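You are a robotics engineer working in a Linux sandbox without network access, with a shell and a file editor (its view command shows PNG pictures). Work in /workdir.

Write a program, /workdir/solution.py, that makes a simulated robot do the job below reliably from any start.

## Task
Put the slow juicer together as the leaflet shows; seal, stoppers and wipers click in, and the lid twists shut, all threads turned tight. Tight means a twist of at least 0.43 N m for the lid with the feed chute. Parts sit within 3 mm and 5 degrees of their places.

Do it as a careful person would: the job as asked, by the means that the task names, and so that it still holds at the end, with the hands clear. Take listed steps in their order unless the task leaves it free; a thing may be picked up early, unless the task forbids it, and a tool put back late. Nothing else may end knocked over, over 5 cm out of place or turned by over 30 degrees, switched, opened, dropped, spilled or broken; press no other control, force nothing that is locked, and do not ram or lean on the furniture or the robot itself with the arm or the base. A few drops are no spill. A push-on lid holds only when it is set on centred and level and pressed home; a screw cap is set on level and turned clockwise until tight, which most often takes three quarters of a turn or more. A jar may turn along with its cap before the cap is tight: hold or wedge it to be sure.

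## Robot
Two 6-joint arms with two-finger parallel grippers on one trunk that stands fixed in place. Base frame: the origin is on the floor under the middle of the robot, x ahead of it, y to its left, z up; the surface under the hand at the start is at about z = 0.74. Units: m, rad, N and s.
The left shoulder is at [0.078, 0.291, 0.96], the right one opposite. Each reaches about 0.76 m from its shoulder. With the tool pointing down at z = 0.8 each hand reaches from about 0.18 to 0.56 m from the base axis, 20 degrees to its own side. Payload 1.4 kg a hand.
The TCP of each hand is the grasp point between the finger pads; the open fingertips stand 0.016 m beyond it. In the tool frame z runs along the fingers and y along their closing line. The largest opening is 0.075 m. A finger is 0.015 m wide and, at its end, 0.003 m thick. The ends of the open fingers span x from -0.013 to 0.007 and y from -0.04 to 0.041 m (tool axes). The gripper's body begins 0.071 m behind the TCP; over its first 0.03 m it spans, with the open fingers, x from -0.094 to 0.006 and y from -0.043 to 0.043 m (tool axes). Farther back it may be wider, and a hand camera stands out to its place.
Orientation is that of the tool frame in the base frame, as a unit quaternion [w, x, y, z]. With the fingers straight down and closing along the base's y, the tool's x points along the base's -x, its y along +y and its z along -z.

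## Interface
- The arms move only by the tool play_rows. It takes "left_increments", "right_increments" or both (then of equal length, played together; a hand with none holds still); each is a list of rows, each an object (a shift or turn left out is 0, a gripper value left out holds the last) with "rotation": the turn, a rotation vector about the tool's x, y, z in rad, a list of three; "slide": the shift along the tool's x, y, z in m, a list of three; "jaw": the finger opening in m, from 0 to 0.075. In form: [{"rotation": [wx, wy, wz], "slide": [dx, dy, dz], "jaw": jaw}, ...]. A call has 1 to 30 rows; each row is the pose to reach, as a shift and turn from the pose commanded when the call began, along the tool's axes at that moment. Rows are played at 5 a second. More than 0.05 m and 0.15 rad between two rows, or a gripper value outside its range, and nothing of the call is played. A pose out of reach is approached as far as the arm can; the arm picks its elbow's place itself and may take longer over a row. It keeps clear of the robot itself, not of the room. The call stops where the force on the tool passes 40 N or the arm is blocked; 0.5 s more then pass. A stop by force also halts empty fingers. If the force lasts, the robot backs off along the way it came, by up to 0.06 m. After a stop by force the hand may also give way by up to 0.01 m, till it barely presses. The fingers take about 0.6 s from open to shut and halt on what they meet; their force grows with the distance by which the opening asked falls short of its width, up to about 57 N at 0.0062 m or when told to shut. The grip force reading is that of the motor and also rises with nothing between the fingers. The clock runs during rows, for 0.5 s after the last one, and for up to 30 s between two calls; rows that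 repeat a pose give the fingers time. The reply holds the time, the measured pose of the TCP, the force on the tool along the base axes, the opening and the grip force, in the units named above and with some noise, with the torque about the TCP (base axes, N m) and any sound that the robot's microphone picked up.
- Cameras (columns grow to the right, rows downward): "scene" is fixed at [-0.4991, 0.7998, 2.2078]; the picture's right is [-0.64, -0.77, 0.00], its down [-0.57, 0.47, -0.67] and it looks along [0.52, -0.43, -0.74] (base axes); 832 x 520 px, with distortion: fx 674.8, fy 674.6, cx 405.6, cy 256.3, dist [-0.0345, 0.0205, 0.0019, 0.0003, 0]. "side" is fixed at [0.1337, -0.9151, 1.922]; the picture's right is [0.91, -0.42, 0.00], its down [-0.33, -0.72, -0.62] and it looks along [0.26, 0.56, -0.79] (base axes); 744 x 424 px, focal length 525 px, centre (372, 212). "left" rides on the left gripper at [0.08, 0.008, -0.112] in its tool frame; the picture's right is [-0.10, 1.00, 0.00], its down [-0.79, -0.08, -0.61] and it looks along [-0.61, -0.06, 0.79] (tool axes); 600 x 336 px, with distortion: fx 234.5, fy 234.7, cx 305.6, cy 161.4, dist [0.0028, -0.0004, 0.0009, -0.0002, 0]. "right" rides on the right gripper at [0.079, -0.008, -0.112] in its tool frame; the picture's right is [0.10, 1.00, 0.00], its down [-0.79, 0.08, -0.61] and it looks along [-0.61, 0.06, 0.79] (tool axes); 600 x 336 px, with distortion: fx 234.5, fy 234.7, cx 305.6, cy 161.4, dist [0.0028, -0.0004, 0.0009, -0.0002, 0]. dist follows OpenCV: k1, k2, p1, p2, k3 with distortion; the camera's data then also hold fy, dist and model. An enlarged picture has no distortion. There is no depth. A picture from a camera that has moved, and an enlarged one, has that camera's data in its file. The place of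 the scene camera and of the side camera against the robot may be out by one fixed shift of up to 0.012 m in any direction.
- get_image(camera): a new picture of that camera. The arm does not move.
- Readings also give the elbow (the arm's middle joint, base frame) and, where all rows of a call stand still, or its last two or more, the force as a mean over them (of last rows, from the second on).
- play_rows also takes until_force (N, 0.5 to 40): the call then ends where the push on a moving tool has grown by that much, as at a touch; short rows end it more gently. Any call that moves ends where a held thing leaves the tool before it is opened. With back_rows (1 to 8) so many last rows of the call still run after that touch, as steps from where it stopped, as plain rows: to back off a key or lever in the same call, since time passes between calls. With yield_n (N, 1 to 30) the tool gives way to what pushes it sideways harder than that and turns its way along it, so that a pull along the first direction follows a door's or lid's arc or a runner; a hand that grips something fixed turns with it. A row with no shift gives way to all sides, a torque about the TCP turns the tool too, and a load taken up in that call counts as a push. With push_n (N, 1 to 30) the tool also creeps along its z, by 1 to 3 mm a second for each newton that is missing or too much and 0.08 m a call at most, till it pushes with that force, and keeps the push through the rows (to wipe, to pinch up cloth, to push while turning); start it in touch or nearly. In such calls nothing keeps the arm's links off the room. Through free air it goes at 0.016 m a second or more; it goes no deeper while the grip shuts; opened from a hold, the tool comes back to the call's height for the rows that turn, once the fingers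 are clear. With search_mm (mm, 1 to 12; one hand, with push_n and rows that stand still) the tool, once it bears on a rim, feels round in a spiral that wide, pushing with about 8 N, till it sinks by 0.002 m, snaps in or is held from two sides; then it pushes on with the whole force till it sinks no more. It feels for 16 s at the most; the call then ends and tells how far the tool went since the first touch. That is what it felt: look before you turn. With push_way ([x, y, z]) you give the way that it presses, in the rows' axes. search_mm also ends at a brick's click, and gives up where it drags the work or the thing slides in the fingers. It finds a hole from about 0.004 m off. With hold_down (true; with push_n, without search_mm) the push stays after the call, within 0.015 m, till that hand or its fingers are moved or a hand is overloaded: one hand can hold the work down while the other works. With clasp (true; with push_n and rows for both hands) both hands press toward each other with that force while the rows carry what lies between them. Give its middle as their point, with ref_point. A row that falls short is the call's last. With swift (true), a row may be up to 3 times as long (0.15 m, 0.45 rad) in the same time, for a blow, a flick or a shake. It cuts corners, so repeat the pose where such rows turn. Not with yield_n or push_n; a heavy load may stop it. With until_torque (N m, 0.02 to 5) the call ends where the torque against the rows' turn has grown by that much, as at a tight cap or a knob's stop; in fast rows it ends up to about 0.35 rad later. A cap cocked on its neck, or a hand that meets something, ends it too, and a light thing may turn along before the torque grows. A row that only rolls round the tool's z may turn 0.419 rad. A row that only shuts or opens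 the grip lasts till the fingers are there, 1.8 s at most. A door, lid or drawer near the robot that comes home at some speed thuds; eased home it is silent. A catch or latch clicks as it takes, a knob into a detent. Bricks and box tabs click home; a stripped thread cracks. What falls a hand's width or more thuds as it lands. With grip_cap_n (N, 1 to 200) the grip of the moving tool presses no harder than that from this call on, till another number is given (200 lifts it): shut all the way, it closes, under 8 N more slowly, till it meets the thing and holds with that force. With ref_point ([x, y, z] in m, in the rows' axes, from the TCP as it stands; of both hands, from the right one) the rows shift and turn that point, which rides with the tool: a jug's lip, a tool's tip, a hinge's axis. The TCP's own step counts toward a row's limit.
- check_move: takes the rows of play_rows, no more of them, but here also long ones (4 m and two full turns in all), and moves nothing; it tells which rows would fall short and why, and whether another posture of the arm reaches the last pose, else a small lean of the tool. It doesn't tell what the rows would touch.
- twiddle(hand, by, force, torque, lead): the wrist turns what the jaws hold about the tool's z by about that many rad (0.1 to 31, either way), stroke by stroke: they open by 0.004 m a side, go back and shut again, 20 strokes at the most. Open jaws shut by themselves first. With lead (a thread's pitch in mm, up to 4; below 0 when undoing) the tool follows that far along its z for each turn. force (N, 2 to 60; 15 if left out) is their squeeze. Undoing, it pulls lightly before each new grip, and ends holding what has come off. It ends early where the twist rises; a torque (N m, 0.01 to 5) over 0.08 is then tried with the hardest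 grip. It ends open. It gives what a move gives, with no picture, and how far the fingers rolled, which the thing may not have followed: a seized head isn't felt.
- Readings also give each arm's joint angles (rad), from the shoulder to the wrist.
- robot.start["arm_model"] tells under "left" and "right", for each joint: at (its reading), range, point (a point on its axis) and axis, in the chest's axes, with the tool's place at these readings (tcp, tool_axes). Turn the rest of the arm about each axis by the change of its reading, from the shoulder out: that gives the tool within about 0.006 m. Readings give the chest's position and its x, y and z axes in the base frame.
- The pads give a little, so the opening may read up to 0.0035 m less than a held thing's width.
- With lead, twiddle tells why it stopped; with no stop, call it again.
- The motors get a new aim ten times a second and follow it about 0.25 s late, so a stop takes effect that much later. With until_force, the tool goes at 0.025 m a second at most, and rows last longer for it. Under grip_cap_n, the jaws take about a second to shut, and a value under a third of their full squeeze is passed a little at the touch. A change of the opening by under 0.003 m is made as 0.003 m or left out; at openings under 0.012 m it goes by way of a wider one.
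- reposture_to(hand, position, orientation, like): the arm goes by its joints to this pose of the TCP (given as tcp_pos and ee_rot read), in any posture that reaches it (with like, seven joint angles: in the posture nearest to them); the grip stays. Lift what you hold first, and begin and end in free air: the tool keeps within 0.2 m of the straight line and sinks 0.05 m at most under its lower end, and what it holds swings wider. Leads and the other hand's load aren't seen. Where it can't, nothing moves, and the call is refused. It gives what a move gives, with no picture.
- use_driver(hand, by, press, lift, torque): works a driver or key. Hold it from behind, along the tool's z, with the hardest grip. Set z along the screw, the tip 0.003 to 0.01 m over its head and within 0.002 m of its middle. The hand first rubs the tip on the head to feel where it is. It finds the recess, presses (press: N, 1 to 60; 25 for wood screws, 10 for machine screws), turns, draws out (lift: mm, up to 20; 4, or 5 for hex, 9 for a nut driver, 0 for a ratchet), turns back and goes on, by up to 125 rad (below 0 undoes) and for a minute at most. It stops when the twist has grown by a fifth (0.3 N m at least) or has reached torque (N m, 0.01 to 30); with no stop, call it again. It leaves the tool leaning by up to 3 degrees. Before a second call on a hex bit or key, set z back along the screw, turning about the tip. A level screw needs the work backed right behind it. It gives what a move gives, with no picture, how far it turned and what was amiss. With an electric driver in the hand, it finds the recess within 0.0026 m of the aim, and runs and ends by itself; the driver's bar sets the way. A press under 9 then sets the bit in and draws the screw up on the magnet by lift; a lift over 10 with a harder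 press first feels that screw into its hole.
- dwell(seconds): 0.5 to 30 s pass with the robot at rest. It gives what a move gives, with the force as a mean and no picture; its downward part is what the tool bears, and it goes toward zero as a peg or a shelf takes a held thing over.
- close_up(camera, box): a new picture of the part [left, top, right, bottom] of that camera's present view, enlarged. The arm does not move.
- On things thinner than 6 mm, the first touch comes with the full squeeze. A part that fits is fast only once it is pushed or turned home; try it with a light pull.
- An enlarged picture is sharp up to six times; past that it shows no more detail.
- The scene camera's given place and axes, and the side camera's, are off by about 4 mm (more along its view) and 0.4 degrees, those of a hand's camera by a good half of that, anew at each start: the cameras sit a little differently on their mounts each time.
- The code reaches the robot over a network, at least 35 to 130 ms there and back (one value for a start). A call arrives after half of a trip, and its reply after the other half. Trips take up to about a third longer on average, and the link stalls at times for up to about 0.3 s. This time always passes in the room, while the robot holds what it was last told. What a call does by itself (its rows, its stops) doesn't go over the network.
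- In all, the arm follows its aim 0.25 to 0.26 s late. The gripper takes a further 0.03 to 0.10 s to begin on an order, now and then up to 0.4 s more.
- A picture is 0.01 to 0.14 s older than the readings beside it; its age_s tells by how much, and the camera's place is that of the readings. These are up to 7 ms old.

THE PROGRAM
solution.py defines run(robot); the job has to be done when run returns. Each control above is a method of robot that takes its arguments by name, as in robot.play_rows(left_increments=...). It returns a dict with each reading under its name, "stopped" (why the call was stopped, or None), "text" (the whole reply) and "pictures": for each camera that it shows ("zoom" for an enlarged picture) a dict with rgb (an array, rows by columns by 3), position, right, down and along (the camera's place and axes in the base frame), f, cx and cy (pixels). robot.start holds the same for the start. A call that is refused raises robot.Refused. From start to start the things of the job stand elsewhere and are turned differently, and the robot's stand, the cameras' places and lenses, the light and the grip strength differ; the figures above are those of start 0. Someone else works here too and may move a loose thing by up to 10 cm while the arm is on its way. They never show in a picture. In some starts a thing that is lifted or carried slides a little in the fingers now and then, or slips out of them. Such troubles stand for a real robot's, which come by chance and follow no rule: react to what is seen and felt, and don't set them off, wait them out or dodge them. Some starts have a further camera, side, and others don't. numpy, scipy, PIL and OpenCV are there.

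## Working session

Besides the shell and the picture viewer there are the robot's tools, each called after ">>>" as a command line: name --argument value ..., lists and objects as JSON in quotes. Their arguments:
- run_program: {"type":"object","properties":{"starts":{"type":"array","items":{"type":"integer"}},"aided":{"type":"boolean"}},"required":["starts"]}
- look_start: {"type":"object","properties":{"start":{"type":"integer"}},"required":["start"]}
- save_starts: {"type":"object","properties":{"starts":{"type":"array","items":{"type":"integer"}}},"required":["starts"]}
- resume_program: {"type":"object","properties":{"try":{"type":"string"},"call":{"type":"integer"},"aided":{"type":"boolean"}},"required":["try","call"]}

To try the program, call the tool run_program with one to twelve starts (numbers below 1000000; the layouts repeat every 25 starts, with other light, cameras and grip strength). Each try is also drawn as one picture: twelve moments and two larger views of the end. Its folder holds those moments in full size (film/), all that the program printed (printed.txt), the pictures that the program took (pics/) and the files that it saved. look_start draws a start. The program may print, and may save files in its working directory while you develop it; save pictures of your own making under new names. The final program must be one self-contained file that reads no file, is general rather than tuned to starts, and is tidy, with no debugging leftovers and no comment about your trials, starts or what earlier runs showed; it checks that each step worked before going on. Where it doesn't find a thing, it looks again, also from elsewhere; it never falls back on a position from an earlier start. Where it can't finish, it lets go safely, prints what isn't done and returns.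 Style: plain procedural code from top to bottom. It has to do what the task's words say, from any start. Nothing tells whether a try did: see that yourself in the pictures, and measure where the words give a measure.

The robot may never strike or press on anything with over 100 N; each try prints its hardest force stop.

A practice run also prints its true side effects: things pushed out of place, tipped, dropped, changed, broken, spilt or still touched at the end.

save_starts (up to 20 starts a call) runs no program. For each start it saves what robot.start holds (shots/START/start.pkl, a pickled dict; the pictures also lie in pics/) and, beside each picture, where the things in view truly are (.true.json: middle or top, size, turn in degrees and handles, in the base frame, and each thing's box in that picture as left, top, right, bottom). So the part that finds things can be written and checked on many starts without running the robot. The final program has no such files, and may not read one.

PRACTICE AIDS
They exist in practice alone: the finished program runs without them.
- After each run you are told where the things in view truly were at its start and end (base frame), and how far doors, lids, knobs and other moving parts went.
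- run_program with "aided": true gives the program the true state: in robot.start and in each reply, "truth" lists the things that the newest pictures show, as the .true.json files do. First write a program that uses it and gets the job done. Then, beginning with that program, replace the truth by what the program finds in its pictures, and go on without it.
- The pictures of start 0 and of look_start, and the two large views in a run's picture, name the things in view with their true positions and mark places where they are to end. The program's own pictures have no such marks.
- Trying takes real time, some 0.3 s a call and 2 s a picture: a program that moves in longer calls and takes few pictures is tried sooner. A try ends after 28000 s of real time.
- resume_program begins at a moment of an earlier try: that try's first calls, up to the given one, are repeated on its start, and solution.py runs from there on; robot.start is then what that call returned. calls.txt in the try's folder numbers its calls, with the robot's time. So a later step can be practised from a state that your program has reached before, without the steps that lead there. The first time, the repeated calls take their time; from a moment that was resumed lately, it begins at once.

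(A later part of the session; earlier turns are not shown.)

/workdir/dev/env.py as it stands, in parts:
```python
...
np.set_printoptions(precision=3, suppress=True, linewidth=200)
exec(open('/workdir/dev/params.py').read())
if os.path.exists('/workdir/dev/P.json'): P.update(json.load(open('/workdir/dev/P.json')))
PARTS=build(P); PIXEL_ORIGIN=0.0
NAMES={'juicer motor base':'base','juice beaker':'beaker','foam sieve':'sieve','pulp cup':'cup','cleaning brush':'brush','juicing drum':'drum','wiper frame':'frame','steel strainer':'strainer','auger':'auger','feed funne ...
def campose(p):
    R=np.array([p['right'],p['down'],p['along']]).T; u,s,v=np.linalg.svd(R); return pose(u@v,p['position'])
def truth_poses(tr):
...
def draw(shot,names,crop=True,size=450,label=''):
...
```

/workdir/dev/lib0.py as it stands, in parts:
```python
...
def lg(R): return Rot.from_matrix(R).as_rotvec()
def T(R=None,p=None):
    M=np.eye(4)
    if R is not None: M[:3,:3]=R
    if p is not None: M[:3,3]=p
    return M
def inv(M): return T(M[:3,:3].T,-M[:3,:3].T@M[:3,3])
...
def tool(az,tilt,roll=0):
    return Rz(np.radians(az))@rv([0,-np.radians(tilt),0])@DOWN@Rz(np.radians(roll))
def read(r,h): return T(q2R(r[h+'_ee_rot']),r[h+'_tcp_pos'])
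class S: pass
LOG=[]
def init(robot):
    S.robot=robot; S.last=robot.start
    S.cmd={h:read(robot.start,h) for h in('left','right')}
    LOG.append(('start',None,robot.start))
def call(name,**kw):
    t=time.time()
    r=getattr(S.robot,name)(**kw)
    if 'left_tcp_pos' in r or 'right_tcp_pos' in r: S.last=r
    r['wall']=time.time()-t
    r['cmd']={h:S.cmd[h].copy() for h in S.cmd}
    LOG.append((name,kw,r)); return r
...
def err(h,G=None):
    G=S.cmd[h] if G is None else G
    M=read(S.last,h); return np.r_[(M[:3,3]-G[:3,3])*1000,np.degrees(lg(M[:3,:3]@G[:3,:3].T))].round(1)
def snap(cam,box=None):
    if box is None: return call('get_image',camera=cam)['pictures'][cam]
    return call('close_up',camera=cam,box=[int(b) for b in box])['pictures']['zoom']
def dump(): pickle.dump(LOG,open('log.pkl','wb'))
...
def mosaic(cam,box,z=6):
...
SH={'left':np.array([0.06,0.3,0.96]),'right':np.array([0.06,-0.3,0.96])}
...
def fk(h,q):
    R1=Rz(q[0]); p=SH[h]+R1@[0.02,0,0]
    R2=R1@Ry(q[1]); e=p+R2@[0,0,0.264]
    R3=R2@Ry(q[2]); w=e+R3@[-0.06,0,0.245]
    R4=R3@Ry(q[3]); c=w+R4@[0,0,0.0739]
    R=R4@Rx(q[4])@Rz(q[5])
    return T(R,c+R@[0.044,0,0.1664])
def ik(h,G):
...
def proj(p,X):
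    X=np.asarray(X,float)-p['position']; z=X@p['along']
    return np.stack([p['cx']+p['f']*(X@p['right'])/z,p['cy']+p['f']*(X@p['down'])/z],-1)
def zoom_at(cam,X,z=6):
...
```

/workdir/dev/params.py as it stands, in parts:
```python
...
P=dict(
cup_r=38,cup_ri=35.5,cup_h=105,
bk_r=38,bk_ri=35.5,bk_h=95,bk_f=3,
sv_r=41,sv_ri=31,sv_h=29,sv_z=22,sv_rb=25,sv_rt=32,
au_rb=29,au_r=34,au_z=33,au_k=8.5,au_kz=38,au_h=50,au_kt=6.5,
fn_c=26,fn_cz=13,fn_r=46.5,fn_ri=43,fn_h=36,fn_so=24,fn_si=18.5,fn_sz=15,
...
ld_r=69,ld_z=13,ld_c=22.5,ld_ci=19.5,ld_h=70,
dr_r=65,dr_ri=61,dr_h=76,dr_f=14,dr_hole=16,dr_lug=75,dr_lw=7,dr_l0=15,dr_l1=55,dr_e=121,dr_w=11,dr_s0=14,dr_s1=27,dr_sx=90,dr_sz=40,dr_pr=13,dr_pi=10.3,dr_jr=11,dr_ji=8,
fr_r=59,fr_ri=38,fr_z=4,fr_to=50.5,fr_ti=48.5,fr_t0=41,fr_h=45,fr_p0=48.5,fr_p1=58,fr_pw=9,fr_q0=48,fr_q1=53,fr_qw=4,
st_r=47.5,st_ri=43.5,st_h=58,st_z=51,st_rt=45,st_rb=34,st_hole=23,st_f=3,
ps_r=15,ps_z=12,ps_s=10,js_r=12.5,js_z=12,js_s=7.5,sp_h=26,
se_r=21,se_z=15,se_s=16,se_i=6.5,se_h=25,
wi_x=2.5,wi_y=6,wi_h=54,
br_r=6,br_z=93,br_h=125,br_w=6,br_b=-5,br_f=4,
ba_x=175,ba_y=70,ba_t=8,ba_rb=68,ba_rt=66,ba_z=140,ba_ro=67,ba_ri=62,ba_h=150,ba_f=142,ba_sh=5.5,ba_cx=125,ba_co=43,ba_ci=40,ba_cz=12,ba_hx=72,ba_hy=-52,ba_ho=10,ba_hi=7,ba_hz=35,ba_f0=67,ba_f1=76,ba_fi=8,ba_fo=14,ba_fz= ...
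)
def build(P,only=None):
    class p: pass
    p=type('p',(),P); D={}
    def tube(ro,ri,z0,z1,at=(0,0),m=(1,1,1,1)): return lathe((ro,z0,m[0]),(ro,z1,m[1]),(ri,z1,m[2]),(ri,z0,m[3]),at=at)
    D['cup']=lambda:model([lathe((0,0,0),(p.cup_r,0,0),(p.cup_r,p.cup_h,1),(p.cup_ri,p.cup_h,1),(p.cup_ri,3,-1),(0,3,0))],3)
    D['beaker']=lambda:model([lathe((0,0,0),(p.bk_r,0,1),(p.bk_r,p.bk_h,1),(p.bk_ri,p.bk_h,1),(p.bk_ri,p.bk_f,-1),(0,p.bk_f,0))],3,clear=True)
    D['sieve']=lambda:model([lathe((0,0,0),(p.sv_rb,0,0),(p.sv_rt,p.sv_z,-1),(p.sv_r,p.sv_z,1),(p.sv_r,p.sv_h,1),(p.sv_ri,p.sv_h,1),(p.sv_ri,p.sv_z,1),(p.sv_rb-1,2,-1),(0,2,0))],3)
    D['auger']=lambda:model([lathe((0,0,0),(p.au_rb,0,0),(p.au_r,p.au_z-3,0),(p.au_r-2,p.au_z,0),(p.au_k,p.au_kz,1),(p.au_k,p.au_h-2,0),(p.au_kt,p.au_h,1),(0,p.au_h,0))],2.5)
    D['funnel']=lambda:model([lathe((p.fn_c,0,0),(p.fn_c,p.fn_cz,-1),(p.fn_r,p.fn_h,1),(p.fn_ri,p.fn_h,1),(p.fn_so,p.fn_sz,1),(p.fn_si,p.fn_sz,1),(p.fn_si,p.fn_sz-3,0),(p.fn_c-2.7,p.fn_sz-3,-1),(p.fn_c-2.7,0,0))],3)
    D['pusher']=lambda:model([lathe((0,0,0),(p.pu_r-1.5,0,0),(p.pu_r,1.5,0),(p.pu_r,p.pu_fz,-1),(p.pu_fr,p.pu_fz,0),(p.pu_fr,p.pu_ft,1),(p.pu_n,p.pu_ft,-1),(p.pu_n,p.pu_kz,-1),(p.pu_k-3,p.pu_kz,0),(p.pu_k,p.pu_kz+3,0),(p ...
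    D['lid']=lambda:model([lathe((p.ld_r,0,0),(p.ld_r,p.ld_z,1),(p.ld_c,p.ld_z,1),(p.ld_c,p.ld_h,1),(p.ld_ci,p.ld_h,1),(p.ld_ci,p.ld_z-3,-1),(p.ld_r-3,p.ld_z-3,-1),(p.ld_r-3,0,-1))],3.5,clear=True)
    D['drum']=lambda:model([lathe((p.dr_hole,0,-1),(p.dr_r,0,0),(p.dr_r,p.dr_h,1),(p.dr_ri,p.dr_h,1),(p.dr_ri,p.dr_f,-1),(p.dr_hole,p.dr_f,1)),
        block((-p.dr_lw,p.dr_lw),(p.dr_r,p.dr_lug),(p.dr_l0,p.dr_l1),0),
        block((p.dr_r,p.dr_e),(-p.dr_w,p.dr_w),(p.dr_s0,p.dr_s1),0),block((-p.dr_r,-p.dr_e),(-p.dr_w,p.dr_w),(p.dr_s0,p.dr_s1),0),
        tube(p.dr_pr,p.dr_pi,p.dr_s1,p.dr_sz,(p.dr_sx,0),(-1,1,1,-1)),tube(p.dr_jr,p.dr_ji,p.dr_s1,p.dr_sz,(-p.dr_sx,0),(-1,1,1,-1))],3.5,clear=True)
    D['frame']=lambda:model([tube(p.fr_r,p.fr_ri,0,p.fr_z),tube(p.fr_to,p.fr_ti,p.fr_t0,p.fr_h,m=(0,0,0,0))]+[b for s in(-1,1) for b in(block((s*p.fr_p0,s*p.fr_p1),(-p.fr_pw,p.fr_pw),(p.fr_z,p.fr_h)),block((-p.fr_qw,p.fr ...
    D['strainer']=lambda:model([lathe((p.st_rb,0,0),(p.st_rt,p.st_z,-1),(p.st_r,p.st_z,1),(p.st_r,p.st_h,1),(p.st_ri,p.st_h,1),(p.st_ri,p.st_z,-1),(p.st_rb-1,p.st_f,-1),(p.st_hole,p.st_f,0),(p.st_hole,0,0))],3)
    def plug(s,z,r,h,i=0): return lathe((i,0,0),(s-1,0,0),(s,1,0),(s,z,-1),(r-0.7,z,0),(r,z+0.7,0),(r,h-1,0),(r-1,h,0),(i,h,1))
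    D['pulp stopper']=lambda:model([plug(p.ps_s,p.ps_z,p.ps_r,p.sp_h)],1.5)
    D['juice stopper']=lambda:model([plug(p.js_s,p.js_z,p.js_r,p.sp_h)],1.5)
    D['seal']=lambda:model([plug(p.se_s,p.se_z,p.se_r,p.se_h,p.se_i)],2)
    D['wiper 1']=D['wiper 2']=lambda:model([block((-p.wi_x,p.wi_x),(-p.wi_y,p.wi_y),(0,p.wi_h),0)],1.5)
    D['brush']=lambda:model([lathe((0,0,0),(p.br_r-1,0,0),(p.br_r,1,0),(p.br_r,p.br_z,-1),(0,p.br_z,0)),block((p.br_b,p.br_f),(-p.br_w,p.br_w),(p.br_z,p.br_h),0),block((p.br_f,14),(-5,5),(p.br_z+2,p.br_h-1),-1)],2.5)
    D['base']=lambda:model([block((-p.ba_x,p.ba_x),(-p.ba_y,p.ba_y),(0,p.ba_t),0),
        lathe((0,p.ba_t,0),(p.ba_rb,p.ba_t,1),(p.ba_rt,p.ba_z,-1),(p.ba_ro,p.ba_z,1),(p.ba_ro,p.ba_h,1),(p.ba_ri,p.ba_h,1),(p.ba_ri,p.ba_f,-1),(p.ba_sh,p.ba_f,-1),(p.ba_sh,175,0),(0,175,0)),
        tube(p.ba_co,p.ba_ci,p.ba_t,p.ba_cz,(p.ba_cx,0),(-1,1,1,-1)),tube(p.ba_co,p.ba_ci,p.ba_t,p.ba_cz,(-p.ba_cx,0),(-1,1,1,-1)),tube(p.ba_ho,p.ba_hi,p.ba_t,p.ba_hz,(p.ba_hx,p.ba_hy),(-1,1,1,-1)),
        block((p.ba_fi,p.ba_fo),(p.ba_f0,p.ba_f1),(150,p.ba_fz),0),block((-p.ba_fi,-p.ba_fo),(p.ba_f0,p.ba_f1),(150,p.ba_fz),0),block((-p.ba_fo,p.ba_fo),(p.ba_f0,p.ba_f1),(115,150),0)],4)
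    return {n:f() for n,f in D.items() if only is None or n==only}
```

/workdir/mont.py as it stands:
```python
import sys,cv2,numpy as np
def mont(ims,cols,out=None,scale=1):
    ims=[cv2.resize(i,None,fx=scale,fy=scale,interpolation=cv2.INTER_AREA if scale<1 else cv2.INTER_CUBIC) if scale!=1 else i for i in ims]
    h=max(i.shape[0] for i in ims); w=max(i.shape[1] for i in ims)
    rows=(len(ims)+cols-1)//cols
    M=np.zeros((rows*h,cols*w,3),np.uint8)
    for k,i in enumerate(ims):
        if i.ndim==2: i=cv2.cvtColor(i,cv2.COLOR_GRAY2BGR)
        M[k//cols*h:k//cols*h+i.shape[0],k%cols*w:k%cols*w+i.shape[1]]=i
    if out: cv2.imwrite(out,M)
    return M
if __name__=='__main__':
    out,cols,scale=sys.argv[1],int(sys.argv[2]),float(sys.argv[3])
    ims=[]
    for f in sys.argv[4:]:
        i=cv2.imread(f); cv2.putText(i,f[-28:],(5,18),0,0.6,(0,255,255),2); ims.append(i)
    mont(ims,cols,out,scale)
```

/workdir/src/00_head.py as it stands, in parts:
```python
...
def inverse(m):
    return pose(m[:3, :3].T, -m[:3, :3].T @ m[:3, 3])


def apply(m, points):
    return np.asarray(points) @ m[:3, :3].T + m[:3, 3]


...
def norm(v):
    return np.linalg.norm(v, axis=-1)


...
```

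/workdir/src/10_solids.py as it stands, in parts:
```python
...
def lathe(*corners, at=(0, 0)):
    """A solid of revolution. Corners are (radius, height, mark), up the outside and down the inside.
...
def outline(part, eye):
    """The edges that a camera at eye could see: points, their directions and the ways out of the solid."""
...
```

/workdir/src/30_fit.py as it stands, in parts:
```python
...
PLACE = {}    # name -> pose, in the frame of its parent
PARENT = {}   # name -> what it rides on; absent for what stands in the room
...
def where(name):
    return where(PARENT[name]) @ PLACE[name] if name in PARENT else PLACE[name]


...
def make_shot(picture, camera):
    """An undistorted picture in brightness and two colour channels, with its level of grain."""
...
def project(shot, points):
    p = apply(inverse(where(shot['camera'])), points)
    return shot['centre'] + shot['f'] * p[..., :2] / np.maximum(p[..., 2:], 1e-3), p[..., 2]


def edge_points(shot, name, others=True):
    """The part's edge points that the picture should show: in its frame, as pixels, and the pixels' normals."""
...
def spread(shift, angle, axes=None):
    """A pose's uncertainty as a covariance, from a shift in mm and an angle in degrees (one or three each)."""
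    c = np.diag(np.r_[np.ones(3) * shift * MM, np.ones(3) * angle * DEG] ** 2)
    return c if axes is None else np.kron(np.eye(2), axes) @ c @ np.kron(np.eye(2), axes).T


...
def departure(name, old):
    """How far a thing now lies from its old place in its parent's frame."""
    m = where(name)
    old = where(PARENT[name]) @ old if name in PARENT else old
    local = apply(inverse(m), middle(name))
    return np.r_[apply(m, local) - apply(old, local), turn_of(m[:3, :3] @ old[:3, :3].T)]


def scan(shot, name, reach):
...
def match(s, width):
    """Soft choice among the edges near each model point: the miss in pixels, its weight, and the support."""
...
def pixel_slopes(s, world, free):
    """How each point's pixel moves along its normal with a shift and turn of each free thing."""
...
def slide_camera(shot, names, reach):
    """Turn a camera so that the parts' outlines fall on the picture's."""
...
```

View /workdir/v/a.png

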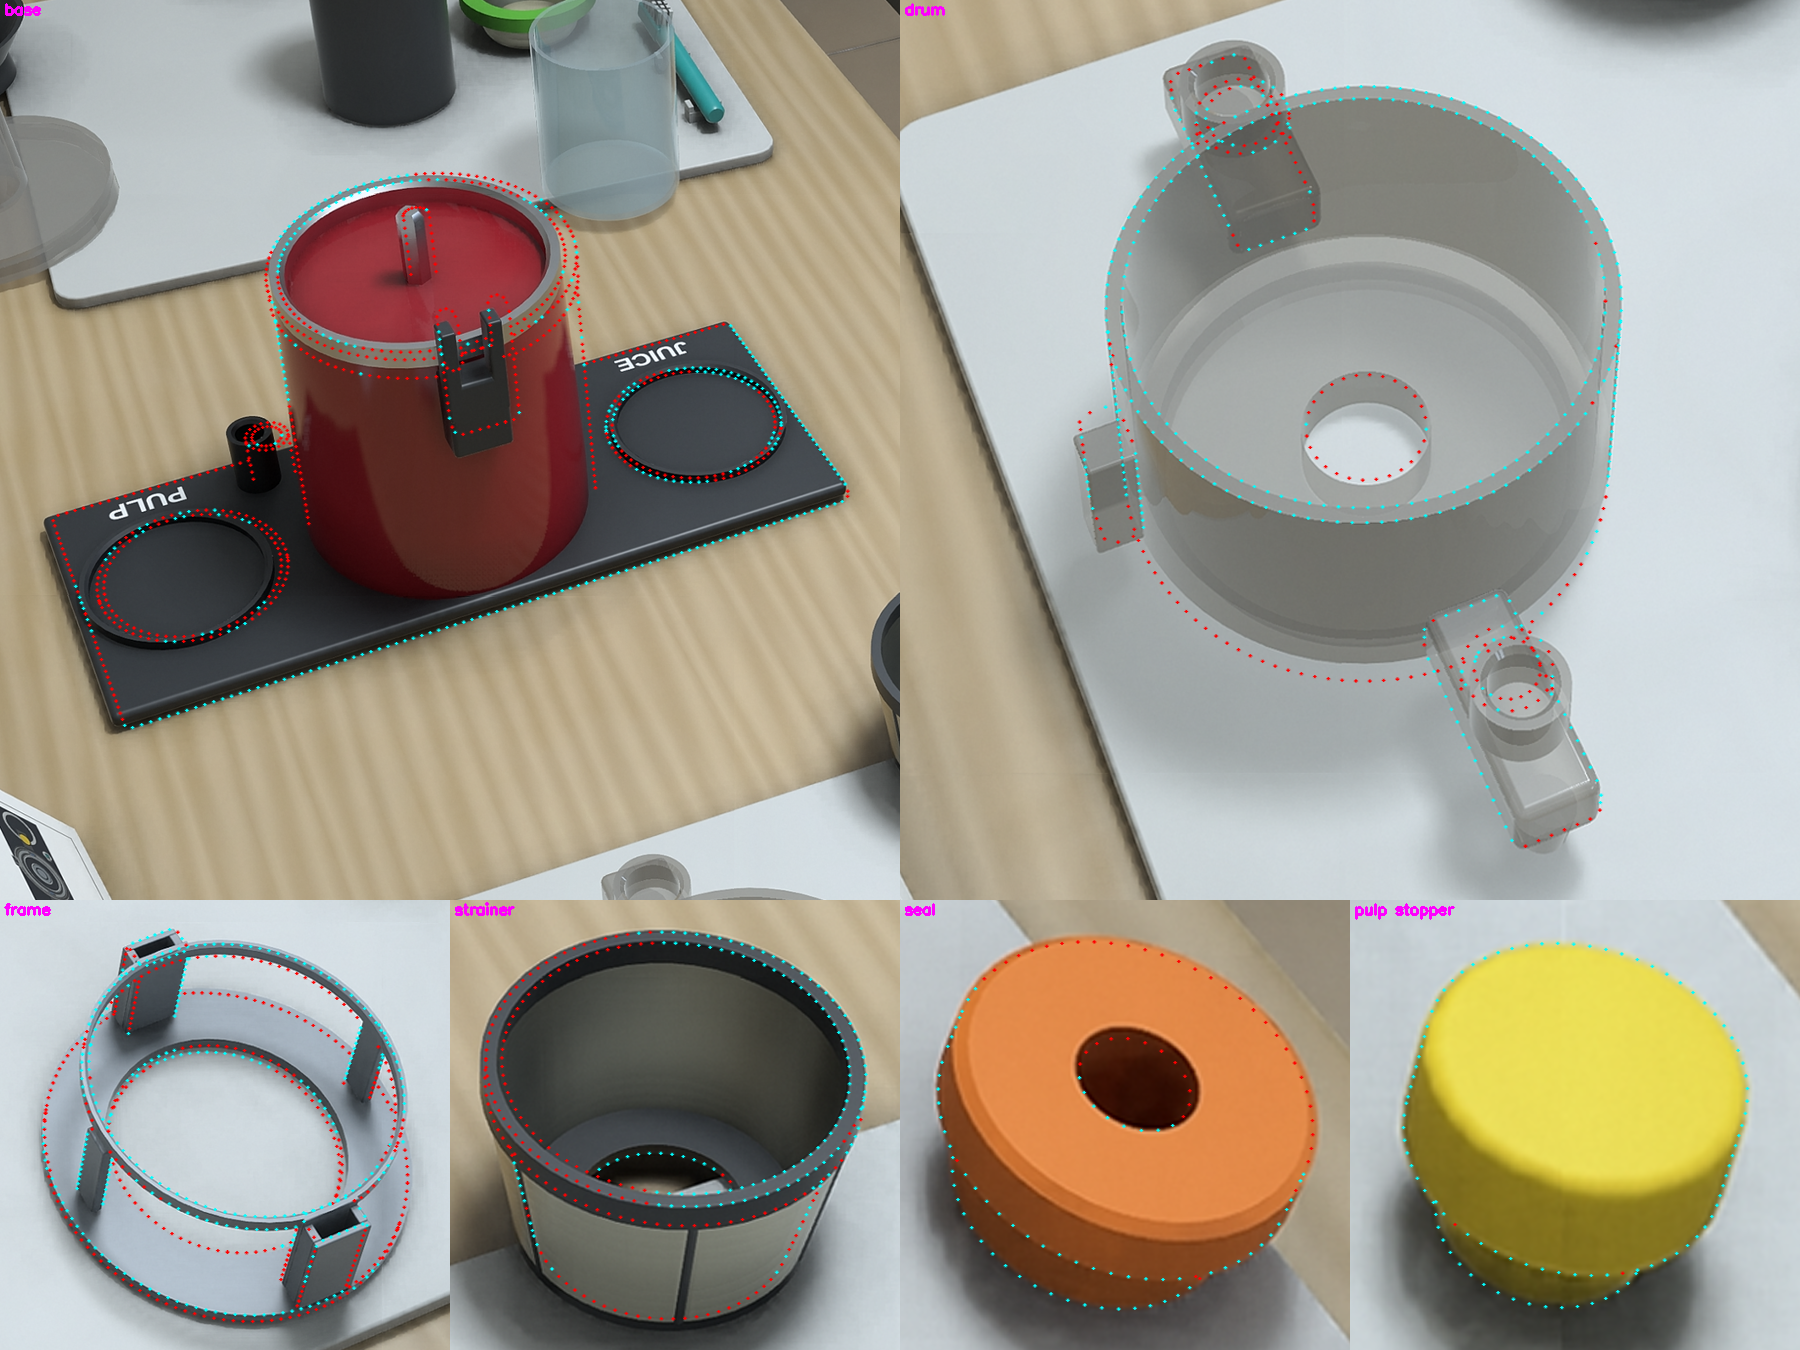

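```bash
cd /workdir; python3 - <<'EOF'
import re
s=open('dev/params.py').read()
s=s.replace("lathe((p.dr_hole,0,-1),(p.dr_r,0,0),","lathe((p.dr_hole,0,-1),(p.dr_fr,0,0),(p.dr_fr,p.dr_fz,-1),(p.dr_r,p.dr_fz,0),")
s=s.replace("dr_r=65,","dr_fr=58,dr_fz=6,dr_px=93,dr_r=65,").replace("(p.dr_sx,0),(-1,1,1,-1))","(p.dr_px,0),(-1,1,1,-1))").replace("dr_sx=90,dr_sz=40","dr_sx=93,dr_sz=42").replace("dr_l0=15,dr_l1=55","dr_l0=8,dr_l1=48")
s=s.replace("ba_rb=68,ba_rt=66,ba_z=140,ba_ro=67,ba_ri=62,ba_h=150,ba_f=142","ba_rb=66,ba_rt=62,ba_z=141,ba_ro=63,ba_ri=58.5,ba_h=149,ba_f=141").replace("ba_cx=125","ba_cx=128").replace("ba_hx=72,ba_hy=-52","ba_hx=78,ba_hy=-52").replace("ba_f0=67,ba_f1=76,ba_fi=8,ba_fo=14,ba_fz=175","ba_f0=66,ba_f1=76,ba_fi=7,ba_fo=13,ba_fz=170,ba_fb=105,ba_fm=140")
s=s.replace("(150,p.ba_fz)","(p.ba_fm,p.ba_fz)").replace("(115,150)","(p.ba_fb,p.ba_fm)")
s=s.replace("fr_ri=38","fr_ri=40").replace("se_z=15","se_z=14").replace("se_i=6.5","se_i=6.8").replace("st_rb=34","st_rb=36")
s=s.replace("def plug(s,z,r,h,i=0): return lathe((i,0,0),(s-1,0,0),(s,1,0),(s,z,-1),(r-0.7,z,0),(r,z+0.7,0),(r,h-1,0),(r-1,h,0),(i,h,1))","def plug(s,z,r,h,i=0,c=1): return lathe((i,0,0),(s-1,0,0),(s,1,0),(s,z,-1),(r,z,0),(r,h-c,0),(r-c,h,0),(i,h,1))").replace("p.se_h,p.se_i)","p.se_h,p.se_i,1.5)")
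open('dev/params.py','w').write(s)
EOF
cat > dev/shape.py <<'EOF'
exec(open('/workdir/dev/env.py').read())
from scipy.spatial import cKDTree
PRE={'cup':'cup_','beaker':'bk_','sieve':'sv_','auger':'au_','funnel':'fn_','pusher':'pu_','lid':'ld_','drum':'dr_','frame':'fr_','strainer':'st_','pulp stopper':('ps_','sp_'),'juice stopper':('js_','sp_'),'seal':'se_','wiper 1':'wi_','wiper 2':'wi_','brush':'br_','base':'ba_','finger':'fi_'}
def shape_step(scenes,width,P0,sig,keys,quiet=True):
    """scenes: dict(place,views,free,anchor). One joint Gauss-Newton step on the shape numbers."""
    pert={}
    for n in PARTS:
        for k in keys:
            if k.startswith(PRE.get(n,'#')): pert[n,k]=build({**P,k:P[k]+0.003},n)[n]
    H=np.diag([1/sig.get(k,2.0)**2 for k in keys]); g=-H@np.array([P[k]-P0[k] for k in keys]); sup=[]
    for sc in scenes:
        PLACE.clear(); PLACE.update(sc['place']); free=sc['free']
        s_,_=fit(sc['views'],free,(width,),sc['anchor']); sc['place']=dict(PLACE); sc['sup']=s_
        m=6*len(free); A=np.zeros((m+len(keys),)*2); b=np.zeros(len(A))
        for i,n in enumerate(free): A[6*i:6*i+6,6*i:6*i+6]=np.linalg.inv(free[n])
        b[:m]=-A[:m,:m]@np.concatenate([departure(n,sc['anchor'][n]) for n in free])
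        for sh,n in sc['views']:
            s=scan(sh,n,(3*width+1)*MM)
            if not s: continue
            w,miss,wt,su=match(s,width*MM); sup.append(su.mean()); J=np.zeros((len(w),len(A))); J[:,:m]=pixel_slopes(s,w,free)
            eye=apply(inverse(where(n)),where(sh['camera'])[:3,3]); uv=project(sh,w)[0]
            for j,k in enumerate(keys):
                if (n,k) in pert:
                    q=outline(pert[n,k],eye)[0]; d,i=cKDTree(q).query(s['points'])
                    J[:,m+j]=((project(sh,apply(where(n),q[i]))[0]-uv)*s['normals']).sum(1)/0.003*(d<1e-5)
            W=J.T*wt/s['noise']**2; A+=W@J; b+=W@miss
        K=np.linalg.solve(A[:m,:m],A[:m,m:]).T
        H+=A[m:,m:]-K@A[:m,m:]; g+=b[m:]-K@b[:m]
    st=np.linalg.solve(H,g)*1.5
    for k,x in zip(keys,st): P[k]=float(P[k]+np.clip(x,-1,1))
    PARTS.update(build(P)); return np.mean(sup),dict(zip(keys,np.sqrt(np.diag(np.linalg.inv(H)))))
def scene_from(truth,pics):
    """pics: (camera node, picture, part names)"""
    PLACE.clear(); PLACE.update(truth_poses(truth)); free={}; views=[]; shots=[]
    for t in truth:
        if t['tilt'] and 'brush' not in t['name']: PLACE.pop(NAMES.get(t['name'],''),None)
    for n in PLACE: free[n]=spread([0.5,0.5,0.3],[0.3,0.3,1]) if n!='lid' else spread([6,6,0.2],[0.2,0.2,1])
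    if 'lid' in PLACE: PLACE['lid'][2,3]=MAT
    for n in PLACE:
        if n!='brush': PLACE[n][2,3]=MAT if PLACE[n][2,3]>0.744 else TABLE
    anchor=dict(PLACE); parts=list(PLACE)
    for cam,p,names in pics:
        sh=make_shot(p,cam); shots.append(sh)
        if cam not in PLACE:
            anchor[cam]=PLACE[cam]=campose(p); free[cam]=spread(10,0.6) if cam in('scene','side') else spread(8,4)
        sh['names']=[n for n in (names or parts) if n in parts]
    return dict(place=dict(PLACE),views=[(sh,n) for sh in shots for n in sh['names']],free=free,anchor=anchor,shots=shots)
def report(keys,sd):
    last=''
    for k in keys:
        if k[:2]!=last: print(); last=k[:2]
        print(f'{k}={P[k]:.2f}'+('?' if sd[k]>0.35 else ''),end=' ')
    print()
EOF
cat > /tmp/t.py <<'EOF'
exec(open('/workdir/dev/shape.py').read())
d=pickle.load(open('runs/004_start2/mos.pkl','rb'))
A=scene_from(d['truth'],[('scene',d['scene'],None)]); slide_camera(A['shots'][0],['strainer','frame','seal','cup','sieve','pulp stopper'],0.025); A['place']=dict(PLACE)
st,V=pickle.load(open('dev/views13.pkl','rb'))
tr=list({(t['name'],tuple(t['centre'])):t for t,c,p,r in V}.values()); TP=truth_poses(tr)
def nm(t): return min(TP,key=lambda n:norm(apply(TP[n],PARTS[n]['middle'])-t['centre']))
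pics=[(c if r is None else f'h{i}',p,[nm(t)]) for i,(t,c,p,r) in enumerate(V) if i not in(4,8,22,24,26,28,30,73,75,78,23,55,56,57)]
B=scene_from(tr,pics)
for c,i in(('scene',1),('side',1)):
    sh=[s for s in B['shots'] if s['camera']==c and s['names']==['frame']][0]; print(slide_camera(sh,['frame'],0.03))
fit([v for v in B['views'] if v[0]['camera'] in('scene','side')],{c:B['free'][c] for c in('scene','side')},(5,3,2,1,0.5),B['anchor'])
for sh in B['shots']:
    if sh['camera'][0]=='h':
        c=sh['camera']; n0=sh['names'][0]
        sh['names']=[n0]+[n for n in PARTS if n in PLACE and n!=n0 and len(edge_points(sh,n)[0])>40]
        sc=slide_camera(sh,sh['names'],0.03); su,_=fit([(sh,n) for n in sh['names']],{c:B['free'][c]},(3,2,1,0.5),B['anchor'])
        dp=departure(c,B['anchor'][c]); print(c,n0,round(float(sc),2),su[0,0].round(2),dp[:3]*1000,dp[3:]/DEG)
B['views']=[(sh,n) for sh in B['shots'] for n in sh['names']]; B['place']=dict(PLACE)
P0=dict(P); keys=list(P); sig={k:0.3 for k in('cup_h','bk_h','sv_h','au_h','fn_h','pu_h','dr_h','fr_h','st_h','sp_h','se_h','wi_h','br_h','ba_x')}
for w in(1.5,1.5,1,1,0.7,0.7,0.5,0.5,0.3,0.3,0.2,0.2):
    su,sd=shape_step([A,B],w,P0,sig,keys); print(w,su)
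report(keys,sd); json.dump(P,open('dev/P.json','w')); pickle.dump((A,B),open('dev/AB.pkl','wb'))
EOF
time python3 /tmp/t.py
```

```text
0.38765818
0.38659796
h34 strainer 0.38 0.55 [-2.761  9.63   6.771] [ 0.658  1.902 -0.203]
h35 strainer 0.25 0.58 [3.837 5.155 5.375] [ 1.453  4.069 -0.41 ]
h36 strainer 0.27 0.19 [-3.613  8.606  2.288] [1.937 0.902 1.358]
h37 wiper 2 0.29 0.15 [15.059 11.018  2.073] [2.029 5.306 0.567]
h38 wiper 2 0.39 0.48 [ 4.516  2.904 10.211] [2.461 4.779 0.198]
h39 wiper 2 0.34 0.27 [-2.293 23.682  8.535] [ 1.61   0.409 -0.793]
h40 wiper 1 0.34 0.53 [ 5.145 -0.732 12.124] [ 1.804  4.202 -0.935]
h41 wiper 1 0.45 0.37 [  8.866 -17.866  16.863] [5.102 6.218 0.157]
h42 wiper 1 0.32 0.36 [-1.957 13.433  6.878] [ 2.239  3.291 -1.721]
h43 drum 0.14 0.13 [-7.565 -2.015  1.9  ] [0.351 0.517 0.062]
h44 drum 0.23 0.24 [-1.757 -1.043 -0.267] [0.34  4.656 0.384]
h45 drum 0.16 0.12 [ 9.097  3.536 -0.035] [1.308 5.084 4.466]
h46 pulp stopper 0.34 0.61 [ 0.438 12.801 15.97 ] [-2.849  3.558 -0.287]
h47 pulp stopper 0.48 0.56 [  6.033 -24.196  21.591] [3.646 5.96  1.019]
h48 pulp stopper 0.32 0.48 [-4.505  6.616  7.418] [ 0.987  3.659 -1.364]
h49 juice stopper 0.58 0.57 [  8.103 -27.322  -6.051] [ 4.799  5.208 -5.886]
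h50 juice stopper 0.36 0.57 [  8.642 -14.846   8.361] [-1.072  5.129  0.331]
h51 juice stopper 0.35 0.65 [ 9.315 -4.062 11.025] [-0.318  6.125  0.538]
h52 frame 0.25 0.35 [ -0.406 -15.498   4.915] [1.249 2.723 0.729]
h53 frame 0.26 0.3 [ 5.135 -2.659  2.682] [-1.917  4.643 -0.592]
h54 frame 0.27 0.35 [ 2.628 -6.476  2.847] [-0.2    4.943  0.404]
h58 beaker 0.35 0.56 [-0.838 -9.033 -1.075] [1.958 0.1   1.304]
h59 beaker 0.4 0.55 [-5.467 -6.623  3.698] [1.062 1.127 1.814]
h60 beaker 0.36 0.56 [ 2.999 -5.767 -1.136] [ 1.105 -0.505  1.543]
h61 lid 0.18 0.09 [-4.621 -5.665  2.039] [1.394 0.242 0.945]
h62 lid 0.22 0.13 [-2.472 -8.461 -0.477] [0.368 0.135 2.604]
h63 lid 0.19 0.19 [10.095 -3.657 -4.266] [1.351 1.968 3.248]
h64 brush 0.46 0.67 [-2.842 -6.85   0.215] [ 1.708 -0.444  1.147]
h65 brush 0.31 0.65 [-4.594 -3.579  4.321] [0.92  1.444 1.519]
h66 brush 0.31 0.7 [-3.636 -4.701  2.321] [0.708 0.364 1.961]
h67 cup 0.32 0.66 [-5.829 -1.649  1.794] [ 1.038 -1.416  1.483]
h68 cup 0.3 0.0 [-3.244 -7.258  7.628] [ 3.582 -1.282 -0.693]
h69 cup 0.24 0.48 [-2.707 -2.118 -0.886] [ 0.444 -0.633  1.563]
h70 sieve 0.45 0.76 [-5.922 -1.2    2.649] [ 1.331 -1.302  1.479]
h71 sieve 0.45 0.66 [-4.809  3.888  3.396] [ 1.361 -0.471  1.058]
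h72 sieve 0.38 0.55 [-3.321 -5.84  -3.542] [ 0.593 -1.451  1.553]
h74 funnel 0.32 0.5 [-2.977 -0.882 -7.069] [ 0.789 -1.506  1.025]
h76 auger 0.26 0.29 [-1.486 -4.497 -1.482] [ 0.169 -1.213  1.894]
h77 pusher 0.27 0.52 [-0.111 -1.228  6.043] [ 1.163 -0.907  0.466]
h79 pusher 0.28 0.44 [-5.283 -3.21  -3.697] [ 0.244 -1.732  1.612]
1.5 0.6295519681863279
1.5 0.6499083065335511
1 0.6063700598818572
1 0.6187453686027029
0.7 0.5817570310221564
0.7 0.5901696198020371
0.5 0.5670728328653206
0.5 0.5719339133716186
0.3 0.5593228972484268
0.3 0.56072670016881
0.2 0.5644924210828984
0.2 0.5669191955876927

cup_r=37.78 cup_ri=35.25 cup_h=104.32 
bk_r=38.00 bk_ri=35.42 bk_h=93.98 bk_f=3.00? 
sv_r=41.02 sv_ri=30.94 sv_h=28.48 sv_z=19.56 sv_rb=26.25 sv_rt=31.77? 
au_rb=29.61 au_r=35.33 au_z=30.29 au_k=7.84 au_kz=34.42 au_h=48.64 au_kt=8.00 
fn_c=26.78 fn_cz=14.94? fn_r=46.49 fn_ri=42.97 fn_h=36.26 fn_so=24.47 fn_si=18.93 fn_sz=15.17 
pu_r=18.04 pu_fz=61.63 pu_fr=23.47 pu_ft=65.51 pu_n=8.90 pu_kz=82.16 pu_k=13.80 pu_h=97.99 
ld_r=69.73 ld_z=7.49 ld_c=21.61 ld_ci=20.58 ld_h=66.89 
dr_fr=59.36 dr_fz=9.87 dr_px=93.88 dr_r=64.07 dr_ri=59.99 dr_h=75.66 dr_f=14.52 dr_hole=16.88 dr_lug=75.97 dr_lw=5.78 dr_l0=11.80? dr_l1=49.42? dr_e=119.55 dr_w=10.57 dr_s0=13.91 dr_s1=30.56 dr_sx=93.50 dr_sz=44.74 dr_pr=11.82 dr_pi=9.72 dr_jr=10.45 dr_ji=7.97 
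fr_r=58.92 fr_ri=38.78 fr_z=4.60 fr_to=49.48 fr_ti=48.85 fr_t0=38.96 fr_h=44.27 fr_p0=48.41 fr_p1=58.36 fr_pw=9.29 fr_q0=48.38 fr_q1=52.04 fr_qw=4.59 
st_r=47.35 st_ri=43.37 st_h=56.63 st_z=48.76 st_rt=47.13 st_rb=36.04 st_hole=21.80 st_f=3.95? 
ps_r=14.79 ps_z=12.39 ps_s=9.63 
js_r=12.35 js_z=12.43 js_s=7.32 
sp_h=25.23 
se_r=20.94 se_z=14.74 se_s=16.24 se_i=7.06 se_h=24.84 
wi_x=2.02 wi_y=5.66 wi_h=53.42 
br_r=5.94 br_z=90.58 br_h=124.41 br_w=5.35 br_b=-4.36 br_f=4.74? 
ba_x=174.03 ba_y=69.92 ba_t=9.10 ba_rb=65.69 ba_rt=62.25 ba_z=140.84 ba_ro=62.10 ba_ri=57.73 ba_h=150.91 ba_f=141.00? ba_sh=5.68 ba_cx=127.87 ba_co=43.53 ba_ci=40.93 ba_cz=12.75 ba_hx=77.16 ba_hy=-51.83 ba_ho=8.06 ba_hi=7.60 ba_hz=37.99 ba_f0=66.48? ba_f1=76.46? ba_fi=6.98 ba_fo=12.61 ba_fz=166.62? ba_fb=102.49? ba_fm=141.88? 
real	0m43.906s
user	1m17.461s
sys	0m1.077s
```

```bash
cd /workdir
cat >> dev/lib0.py <<'EOF'
def play(paths,**kw):
    n=max(len(p) for p in paths.values()); args={}
    for h,p in paths.items():
        p=list(p)+[p[-1]]*(n-len(p)); I=inv(S.cmd[h])
        args[h+'_increments']=[{'slide':(I@G)[:3,3].tolist(),'rotation':lg((I@G)[:3,:3]).tolist()} for G in p]; S.cmd[h]=p[-1]
    r=call('play_rows',**args,**kw)
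    for h in paths:
        if r['stopped'] or h+' hand out of reach' in r['text']:
            print('SHORT/STOP',r['stopped'],[v for k,v in r.items() if 'reach' in k]); S.cmd[h]=read(r,h)
    return r
def jpath(h,G):
    a,b=ik(h,S.cmd[h]),ik(h,G)
    for n in range(1,60):
        P=[fk(h,a+(b-a)*k/n) for k in range(n+1)]
        if all(np.linalg.norm(p[:3,3]-q[:3,3])<0.045 and np.linalg.norm(lg(p[:3,:3].T@q[:3,:3]))<0.14 for p,q in zip(P,P[1:])): return P[1:]
def qe(h): return np.degrees(ik(h,read(S.last,h))-ik(h,S.cmd[h])).round(2)
EOF
cat > dev/e1.py <<'EOF'
def run(robot):
    init(robot); h='left'
    play({h:jpath(h,T(tool(-20,25),[0.5,0.15,0.98]))}); print(S.last['t'],qe(h),err(h))
    for k in range(5): call('dwell',seconds=0.5*(k+1)); print(S.last['t'],qe(h),err(h),S.last[h+'_ft_force'])
    q=ik(h,S.cmd[h]); q0=q.copy()
    for d in [0.25]*7+[-0.25]*10+[3,-3,3]:
        q=q+np.radians(d)*np.array([1,1,-1,-1,1,1]); play({h:[fk(h,q)]}); print(S.last['t'],np.degrees(q-q0)[0].round(2),np.degrees(ik(h,read(S.last,h))-q0).round(2),S.last[h+'_ft_force'])
    for k in range(3): call('dwell',seconds=0.5); print(S.last['t'],qe(h),err(h))
    try: p=snap('left',[0,0,600,336]); print(p['f'],p['cx'],p['cy'],p['rgb'].shape)
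    except robot.Refused as e: print(e)
    for b in([0,0,300,168],[100,50,200,150],[100,50,300,80],[100,50,130,70],[100.5,50.25,200.5,106.25]):
        try: p=call('close_up',camera='left',box=b)['pictures']['zoom']; print(b,p['f'],p['cx'],p['cy'],p['rgb'].shape)
        except robot.Refused as e: print(e)
    print('.'*2500)
EOF
cat dev/lib0.py dev/e1.py > solution.py
```

```text
(no output)
```

>>> run_program --starts '[13]'

```text
start 13: the program ran to its end; ended at 31 s after 35 calls; force stops 0; side effects: none; picture: runs/008_start13/film.png
truly, at the start (base frame, m): juicer motor base middle [0.434, -0.029, 0.827], turned 6.0 degrees; juice beaker middle [0.354, -0.236, 0.795], turned 90.0 degrees; foam sieve middle [0.315, -0.394, 0.762], turned -92.0 degrees; pulp cup middle [0.421, -0.383, 0.8], turned -92.0 degrees; cleaning brush middle [0.253, -0.304, 0.765], turned -2.0 degrees; juicing drum middle [0.559, 0.32, 0.786], turned -93.0 degrees; wiper frame middle [0.403, 0.414, 0.77], turned -93.0 degrees; steel strainer middle [0.391, 0.206, 0.777], turned 179.0 degrees; auger middle [0.436, -0.489, 0.773], turned -92.0 degrees; feed funnel middle [0.582, -0.467, 0.766], turned -60.0 degrees; food pusher middle [0.3, -0.514, 0.797], turned 75.0 degrees; shaft seal middle [0.238, 0.481, 0.757], turned -160.0 degrees; juice stopper middle [0.287, 0.39, 0.761], turned -93.0 degrees; pulp stopper middle [0.295, 0.322, 0.761], turned -114.0 degrees; silicone wiper middle [0.272, 0.276, 0.775], turned -93.0 degrees; silicone wiper middle [0.269, 0.221, 0.775], turned -93.0 degrees
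truly, at the end (base frame, m): juicer motor base middle [0.434, -0.029, 0.827], turned 6.0 degrees; juice beaker middle [0.354, -0.236, 0.795], turned 90.0 degrees; foam sieve middle [0.315, -0.394, 0.762], turned -92.0 degrees; pulp cup middle [0.421, -0.383, 0.8], turned -92.0 degrees; cleaning brush middle [0.253, -0.304, 0.765], turned -2.0 degrees; juicing drum middle [0.559, 0.32, 0.786], turned -93.0 degrees; wiper frame middle [0.403, 0.414, 0.77], turned -93.0 degrees; steel strainer middle [0.391, 0.206, 0.777], turned 179.0 degrees; auger middle [0.436, -0.489, 0.773], turned -92.0 degrees; feed funnel middle [0.582, -0.467, 0.766], turned -60.0 degrees; food pusher middle [0.3, -0.514, 0.797], turned 75.0 degrees; shaft seal middle [0.238, 0.481, 0.757], turned -160.0 degrees; juice stopper middle [0.287, 0.39, 0.761], turned -93.0 degrees; pulp stopper middle [0.295, 0.322, 0.761], turned -114.0 degrees; silicone wiper middle [0.272, 0.276, 0.775], turned -93.0 degrees; silicone wiper middle [0.269, 0.221, 0.775], turned -93.0 degrees
....................................................................................................................................................................................................................................................................................................................................................................................................................................................................................................................................................................................................................................................................................................................................................................................................................................................................................................................................................................................................................................................................................................................................................................................................................................................................................................................................................................................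...............................................................................................................................................................................................................................................................................................................................................................................................................................................................................................................................................................................................................................................................................................................................................................................................................................................................................................................................................................................................................................................................................................................................................................................................................
```

```bash
cd /workdir; d=$(ls -d runs/* | tail -1); grep -v '^\.\.\.' $d/printed.txt
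```

```text
1.6 [-0.39 -0.14 -0.34  0.51 -0.26 -0.52] [-1.8 -2.3  2.4  0.   0.   0.2]
2.6 [-0.35 -0.26 -0.19  0.1  -0.21 -0.59] [-0.7 -2.6  2.9 -0.2 -0.3  0.3] [0.4, -1.2, 1.9]
4.2 [-0.34 -0.27 -0.15  0.07 -0.21 -0.58] [-0.7 -2.5  2.8 -0.2 -0.3  0.3] [0.1, -0.3, 1.0]
6.2 [-0.33 -0.3  -0.07  0.02 -0.21 -0.57] [-0.8 -2.4  2.7 -0.2 -0.3  0.3] [0.9, -0.9, 1.0]
8.8 [-0.32 -0.32  0.   -0.03 -0.2  -0.56] [-0.8 -2.3  2.5 -0.2 -0.3  0.3] [0.2, -0.9, 1.3]
11.9 [-0.31 -0.36  0.11 -0.1  -0.2  -0.55] [-0.9 -2.2  2.3 -0.2 -0.3  0.3] [0.8, -1.5, 0.9]
12.6 0.25 [-0.15 -0.21  0.03 -0.04 -0.01  0.03] [-4.6, 1.4, -1.3]
13.4 0.5 [ 0.28  0.07 -0.44 -0.48  0.4   0.27] [2.2, -1.2, 2.6]
14.1 0.75 [ 0.44  0.47 -0.86 -0.33  0.38  0.43] [-7.6, 1.4, -4.3]
14.9 1.0 [ 0.7   0.69 -1.16 -0.61  0.53  0.56] [-3.5, 1.1, -1.4]
15.7 1.25 [ 0.99  0.85 -1.35 -1.09  0.99  0.99] [1.1, -1.6, 1.4]
16.4 1.5 [ 1.16  0.94 -1.26 -1.14  0.94  1.06] [-4.2, 1.1, -2.0]
17.3 1.75 [ 1.47  1.19 -1.43 -1.86  1.54  1.6 ] [-8.8, 1.9, -2.8]
18.1 1.5 [ 1.33  1.28 -1.58 -1.66  1.51  1.56] [-3.2, 1.0, -0.7]
18.9 1.25 [ 1.25  1.23 -1.19 -1.18  1.54  1.34] [1.1, 1.3, 0.9]
19.6 1.0 [ 1.22  1.14 -0.95 -1.35  1.5   1.2 ] [4.7, -0.1, 1.1]
20.5 0.75 [ 1.05  1.23 -0.72 -0.61  1.28  0.83] [-3.9, 1.9, -3.1]
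21.3 0.5 [ 0.85  1.06 -0.46 -0.66  0.98  0.7 ] [7.2, -2.4, 3.2]
22.0 0.25 [ 0.41  0.89 -0.05 -0.16  0.49  0.58] [-3.2, 2.0, -2.8]
22.8 0.0 [ 0.33  0.69  0.07 -0.2   0.55  0.48] [5.7, -2.4, 2.0]
23.5 -0.25 [-0.11  0.78 -0.21  0.04 -0.02 -0.08] [5.6, -1.3, 1.2]
24.3 -0.5 [-0.26  0.2   0.37  0.18 -0.17 -0.2 ] [4.7, -0.3, 2.2]
25.0 -0.75 [-0.62 -0.03  0.79  0.47 -0.44 -0.38] [3.7, -0.6, 0.3]
25.8 2.25 [ 1.99  1.72 -2.33 -1.86  2.26  2.31] [2.7, -0.8, 1.7]
26.6 -0.75 [-0.53  0.17  0.78  0.41 -0.55 -0.52] [8.5, -2.7, 2.9]
27.3 2.25 [ 1.86  1.35 -1.7  -2.33  1.9   2.03] [-7.7, 1.4, -2.5]
28.4 [-0.4  -0.85  0.44 -0.02 -0.49 -0.31] [-2.4 -1.5  4.4  0.2 -0.5  0.1]
29.4 [-0.38 -0.86  0.46 -0.03 -0.48 -0.3 ] [-2.4 -1.4  4.4  0.2 -0.5  0.1]
30.5 [-0.38 -0.84  0.42 -0.01 -0.48 -0.29] [-2.3 -1.4  4.4  0.2 -0.5  0.1]
232.2 305.2 159.6 (332, 600, 3)
[0, 0, 300, 168] 463.4 606.2 318.7 (332, 600, 3)
[100, 50, 200, 150] 778.8 815.7 369.7 (332, 600, 3)
[100, 50, 300, 80] 705.1 616.8 455.6 (332, 600, 3)
[100, 50, 130, 70] 3564.6 3191.4 1706.1 (332, 600, 3)
[100.5, 50.25, 200.5, 106.25] 1391.6 1218.9 659.3 (332, 600, 3)
```

```bash
cd /workdir
cat > dev/e1.py <<'EOF'
def run(robot):
    init(robot); out={'start':robot.start,'fixed':[],'hand':[]}
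    seen={}
    def note(r):
        for t in r['truth']: seen[(t['name'],tuple(t['centre']))]=t
    note(robot.start)
    def both(x,y,z,az,tilt,roll=0):
        P={h:jpath(h,T(tool(s*az,tilt,s*roll),[x,s*y,z])) for h,s in(('left',1),('right',-1))}
        return play({h:p+[p[-1]]*3 for h,p in P.items()})
    def strip(r): return {k:v for k,v in r.items() if k not in('pictures','truth','text')}
    def fixed(tag):
        for c in('scene','side'):
            if c not in robot.start['pictures']: continue
            p=robot.start['pictures'][c]; H,W=p['rgb'].shape[:2]
            uv=proj(p,[[x,y,z] for x in(0.19,0.85) for y in(-0.68,0.62) for z in(0.74,0.86)])
            b=[int(max(0,uv[:,0].min())),int(max(0,uv[:,1].min())),int(min(W,uv[:,0].max())),int(min(H,uv[:,1].max()))]
            z=max(1.0,min(3,1.0/(p['f']/np.linalg.norm(p['position']-[0.45,0,0.76])/1000)))
            out['fixed'].append((tag,c,mosaic(c,b,z),strip(S.last))); note(LOG[-1][2])
    for k,ps in enumerate([(0.27,0.36,0.98,0,-8),(0.47,0.40,0.97,10,14),(0.30,0.15,1.02,-35,10),(0.44,0.17,1.0,25,25),(0.40,0.52,0.97,-35,22),(0.27,0.45,1.04,5,25)]):
        both(*ps); r=call('dwell',seconds=0.5)
        for h in SH:
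            out['hand'].append((k,h,[snap(h,b) for b in([10,0,310,168],[290,0,590,168],[150,100,450,268])],strip(r))); note(LOG[-1][2])
        if k==2: fixed('in')
    both(0.10,0.56,1.0,80,0); fixed('out')
    out['truth']=list(seen.values()); out['zoom']=[]
    for t in out['truth']:
        for c in('scene','side'):
            if c in robot.start['pictures'] and t['size'][0]>0.04: out['zoom'].append((t,c,zoom_at(c,t['centre'],6 if t['size'][0]<0.3 else 3.5)))
    pickle.dump(out,open('survey.pkl','wb'))
EOF
cat dev/lib0.py dev/e1.py > solution.py; df -h . | tail -1
```

```text
/dev/vda        252G  2.1G   80G   3% /
```

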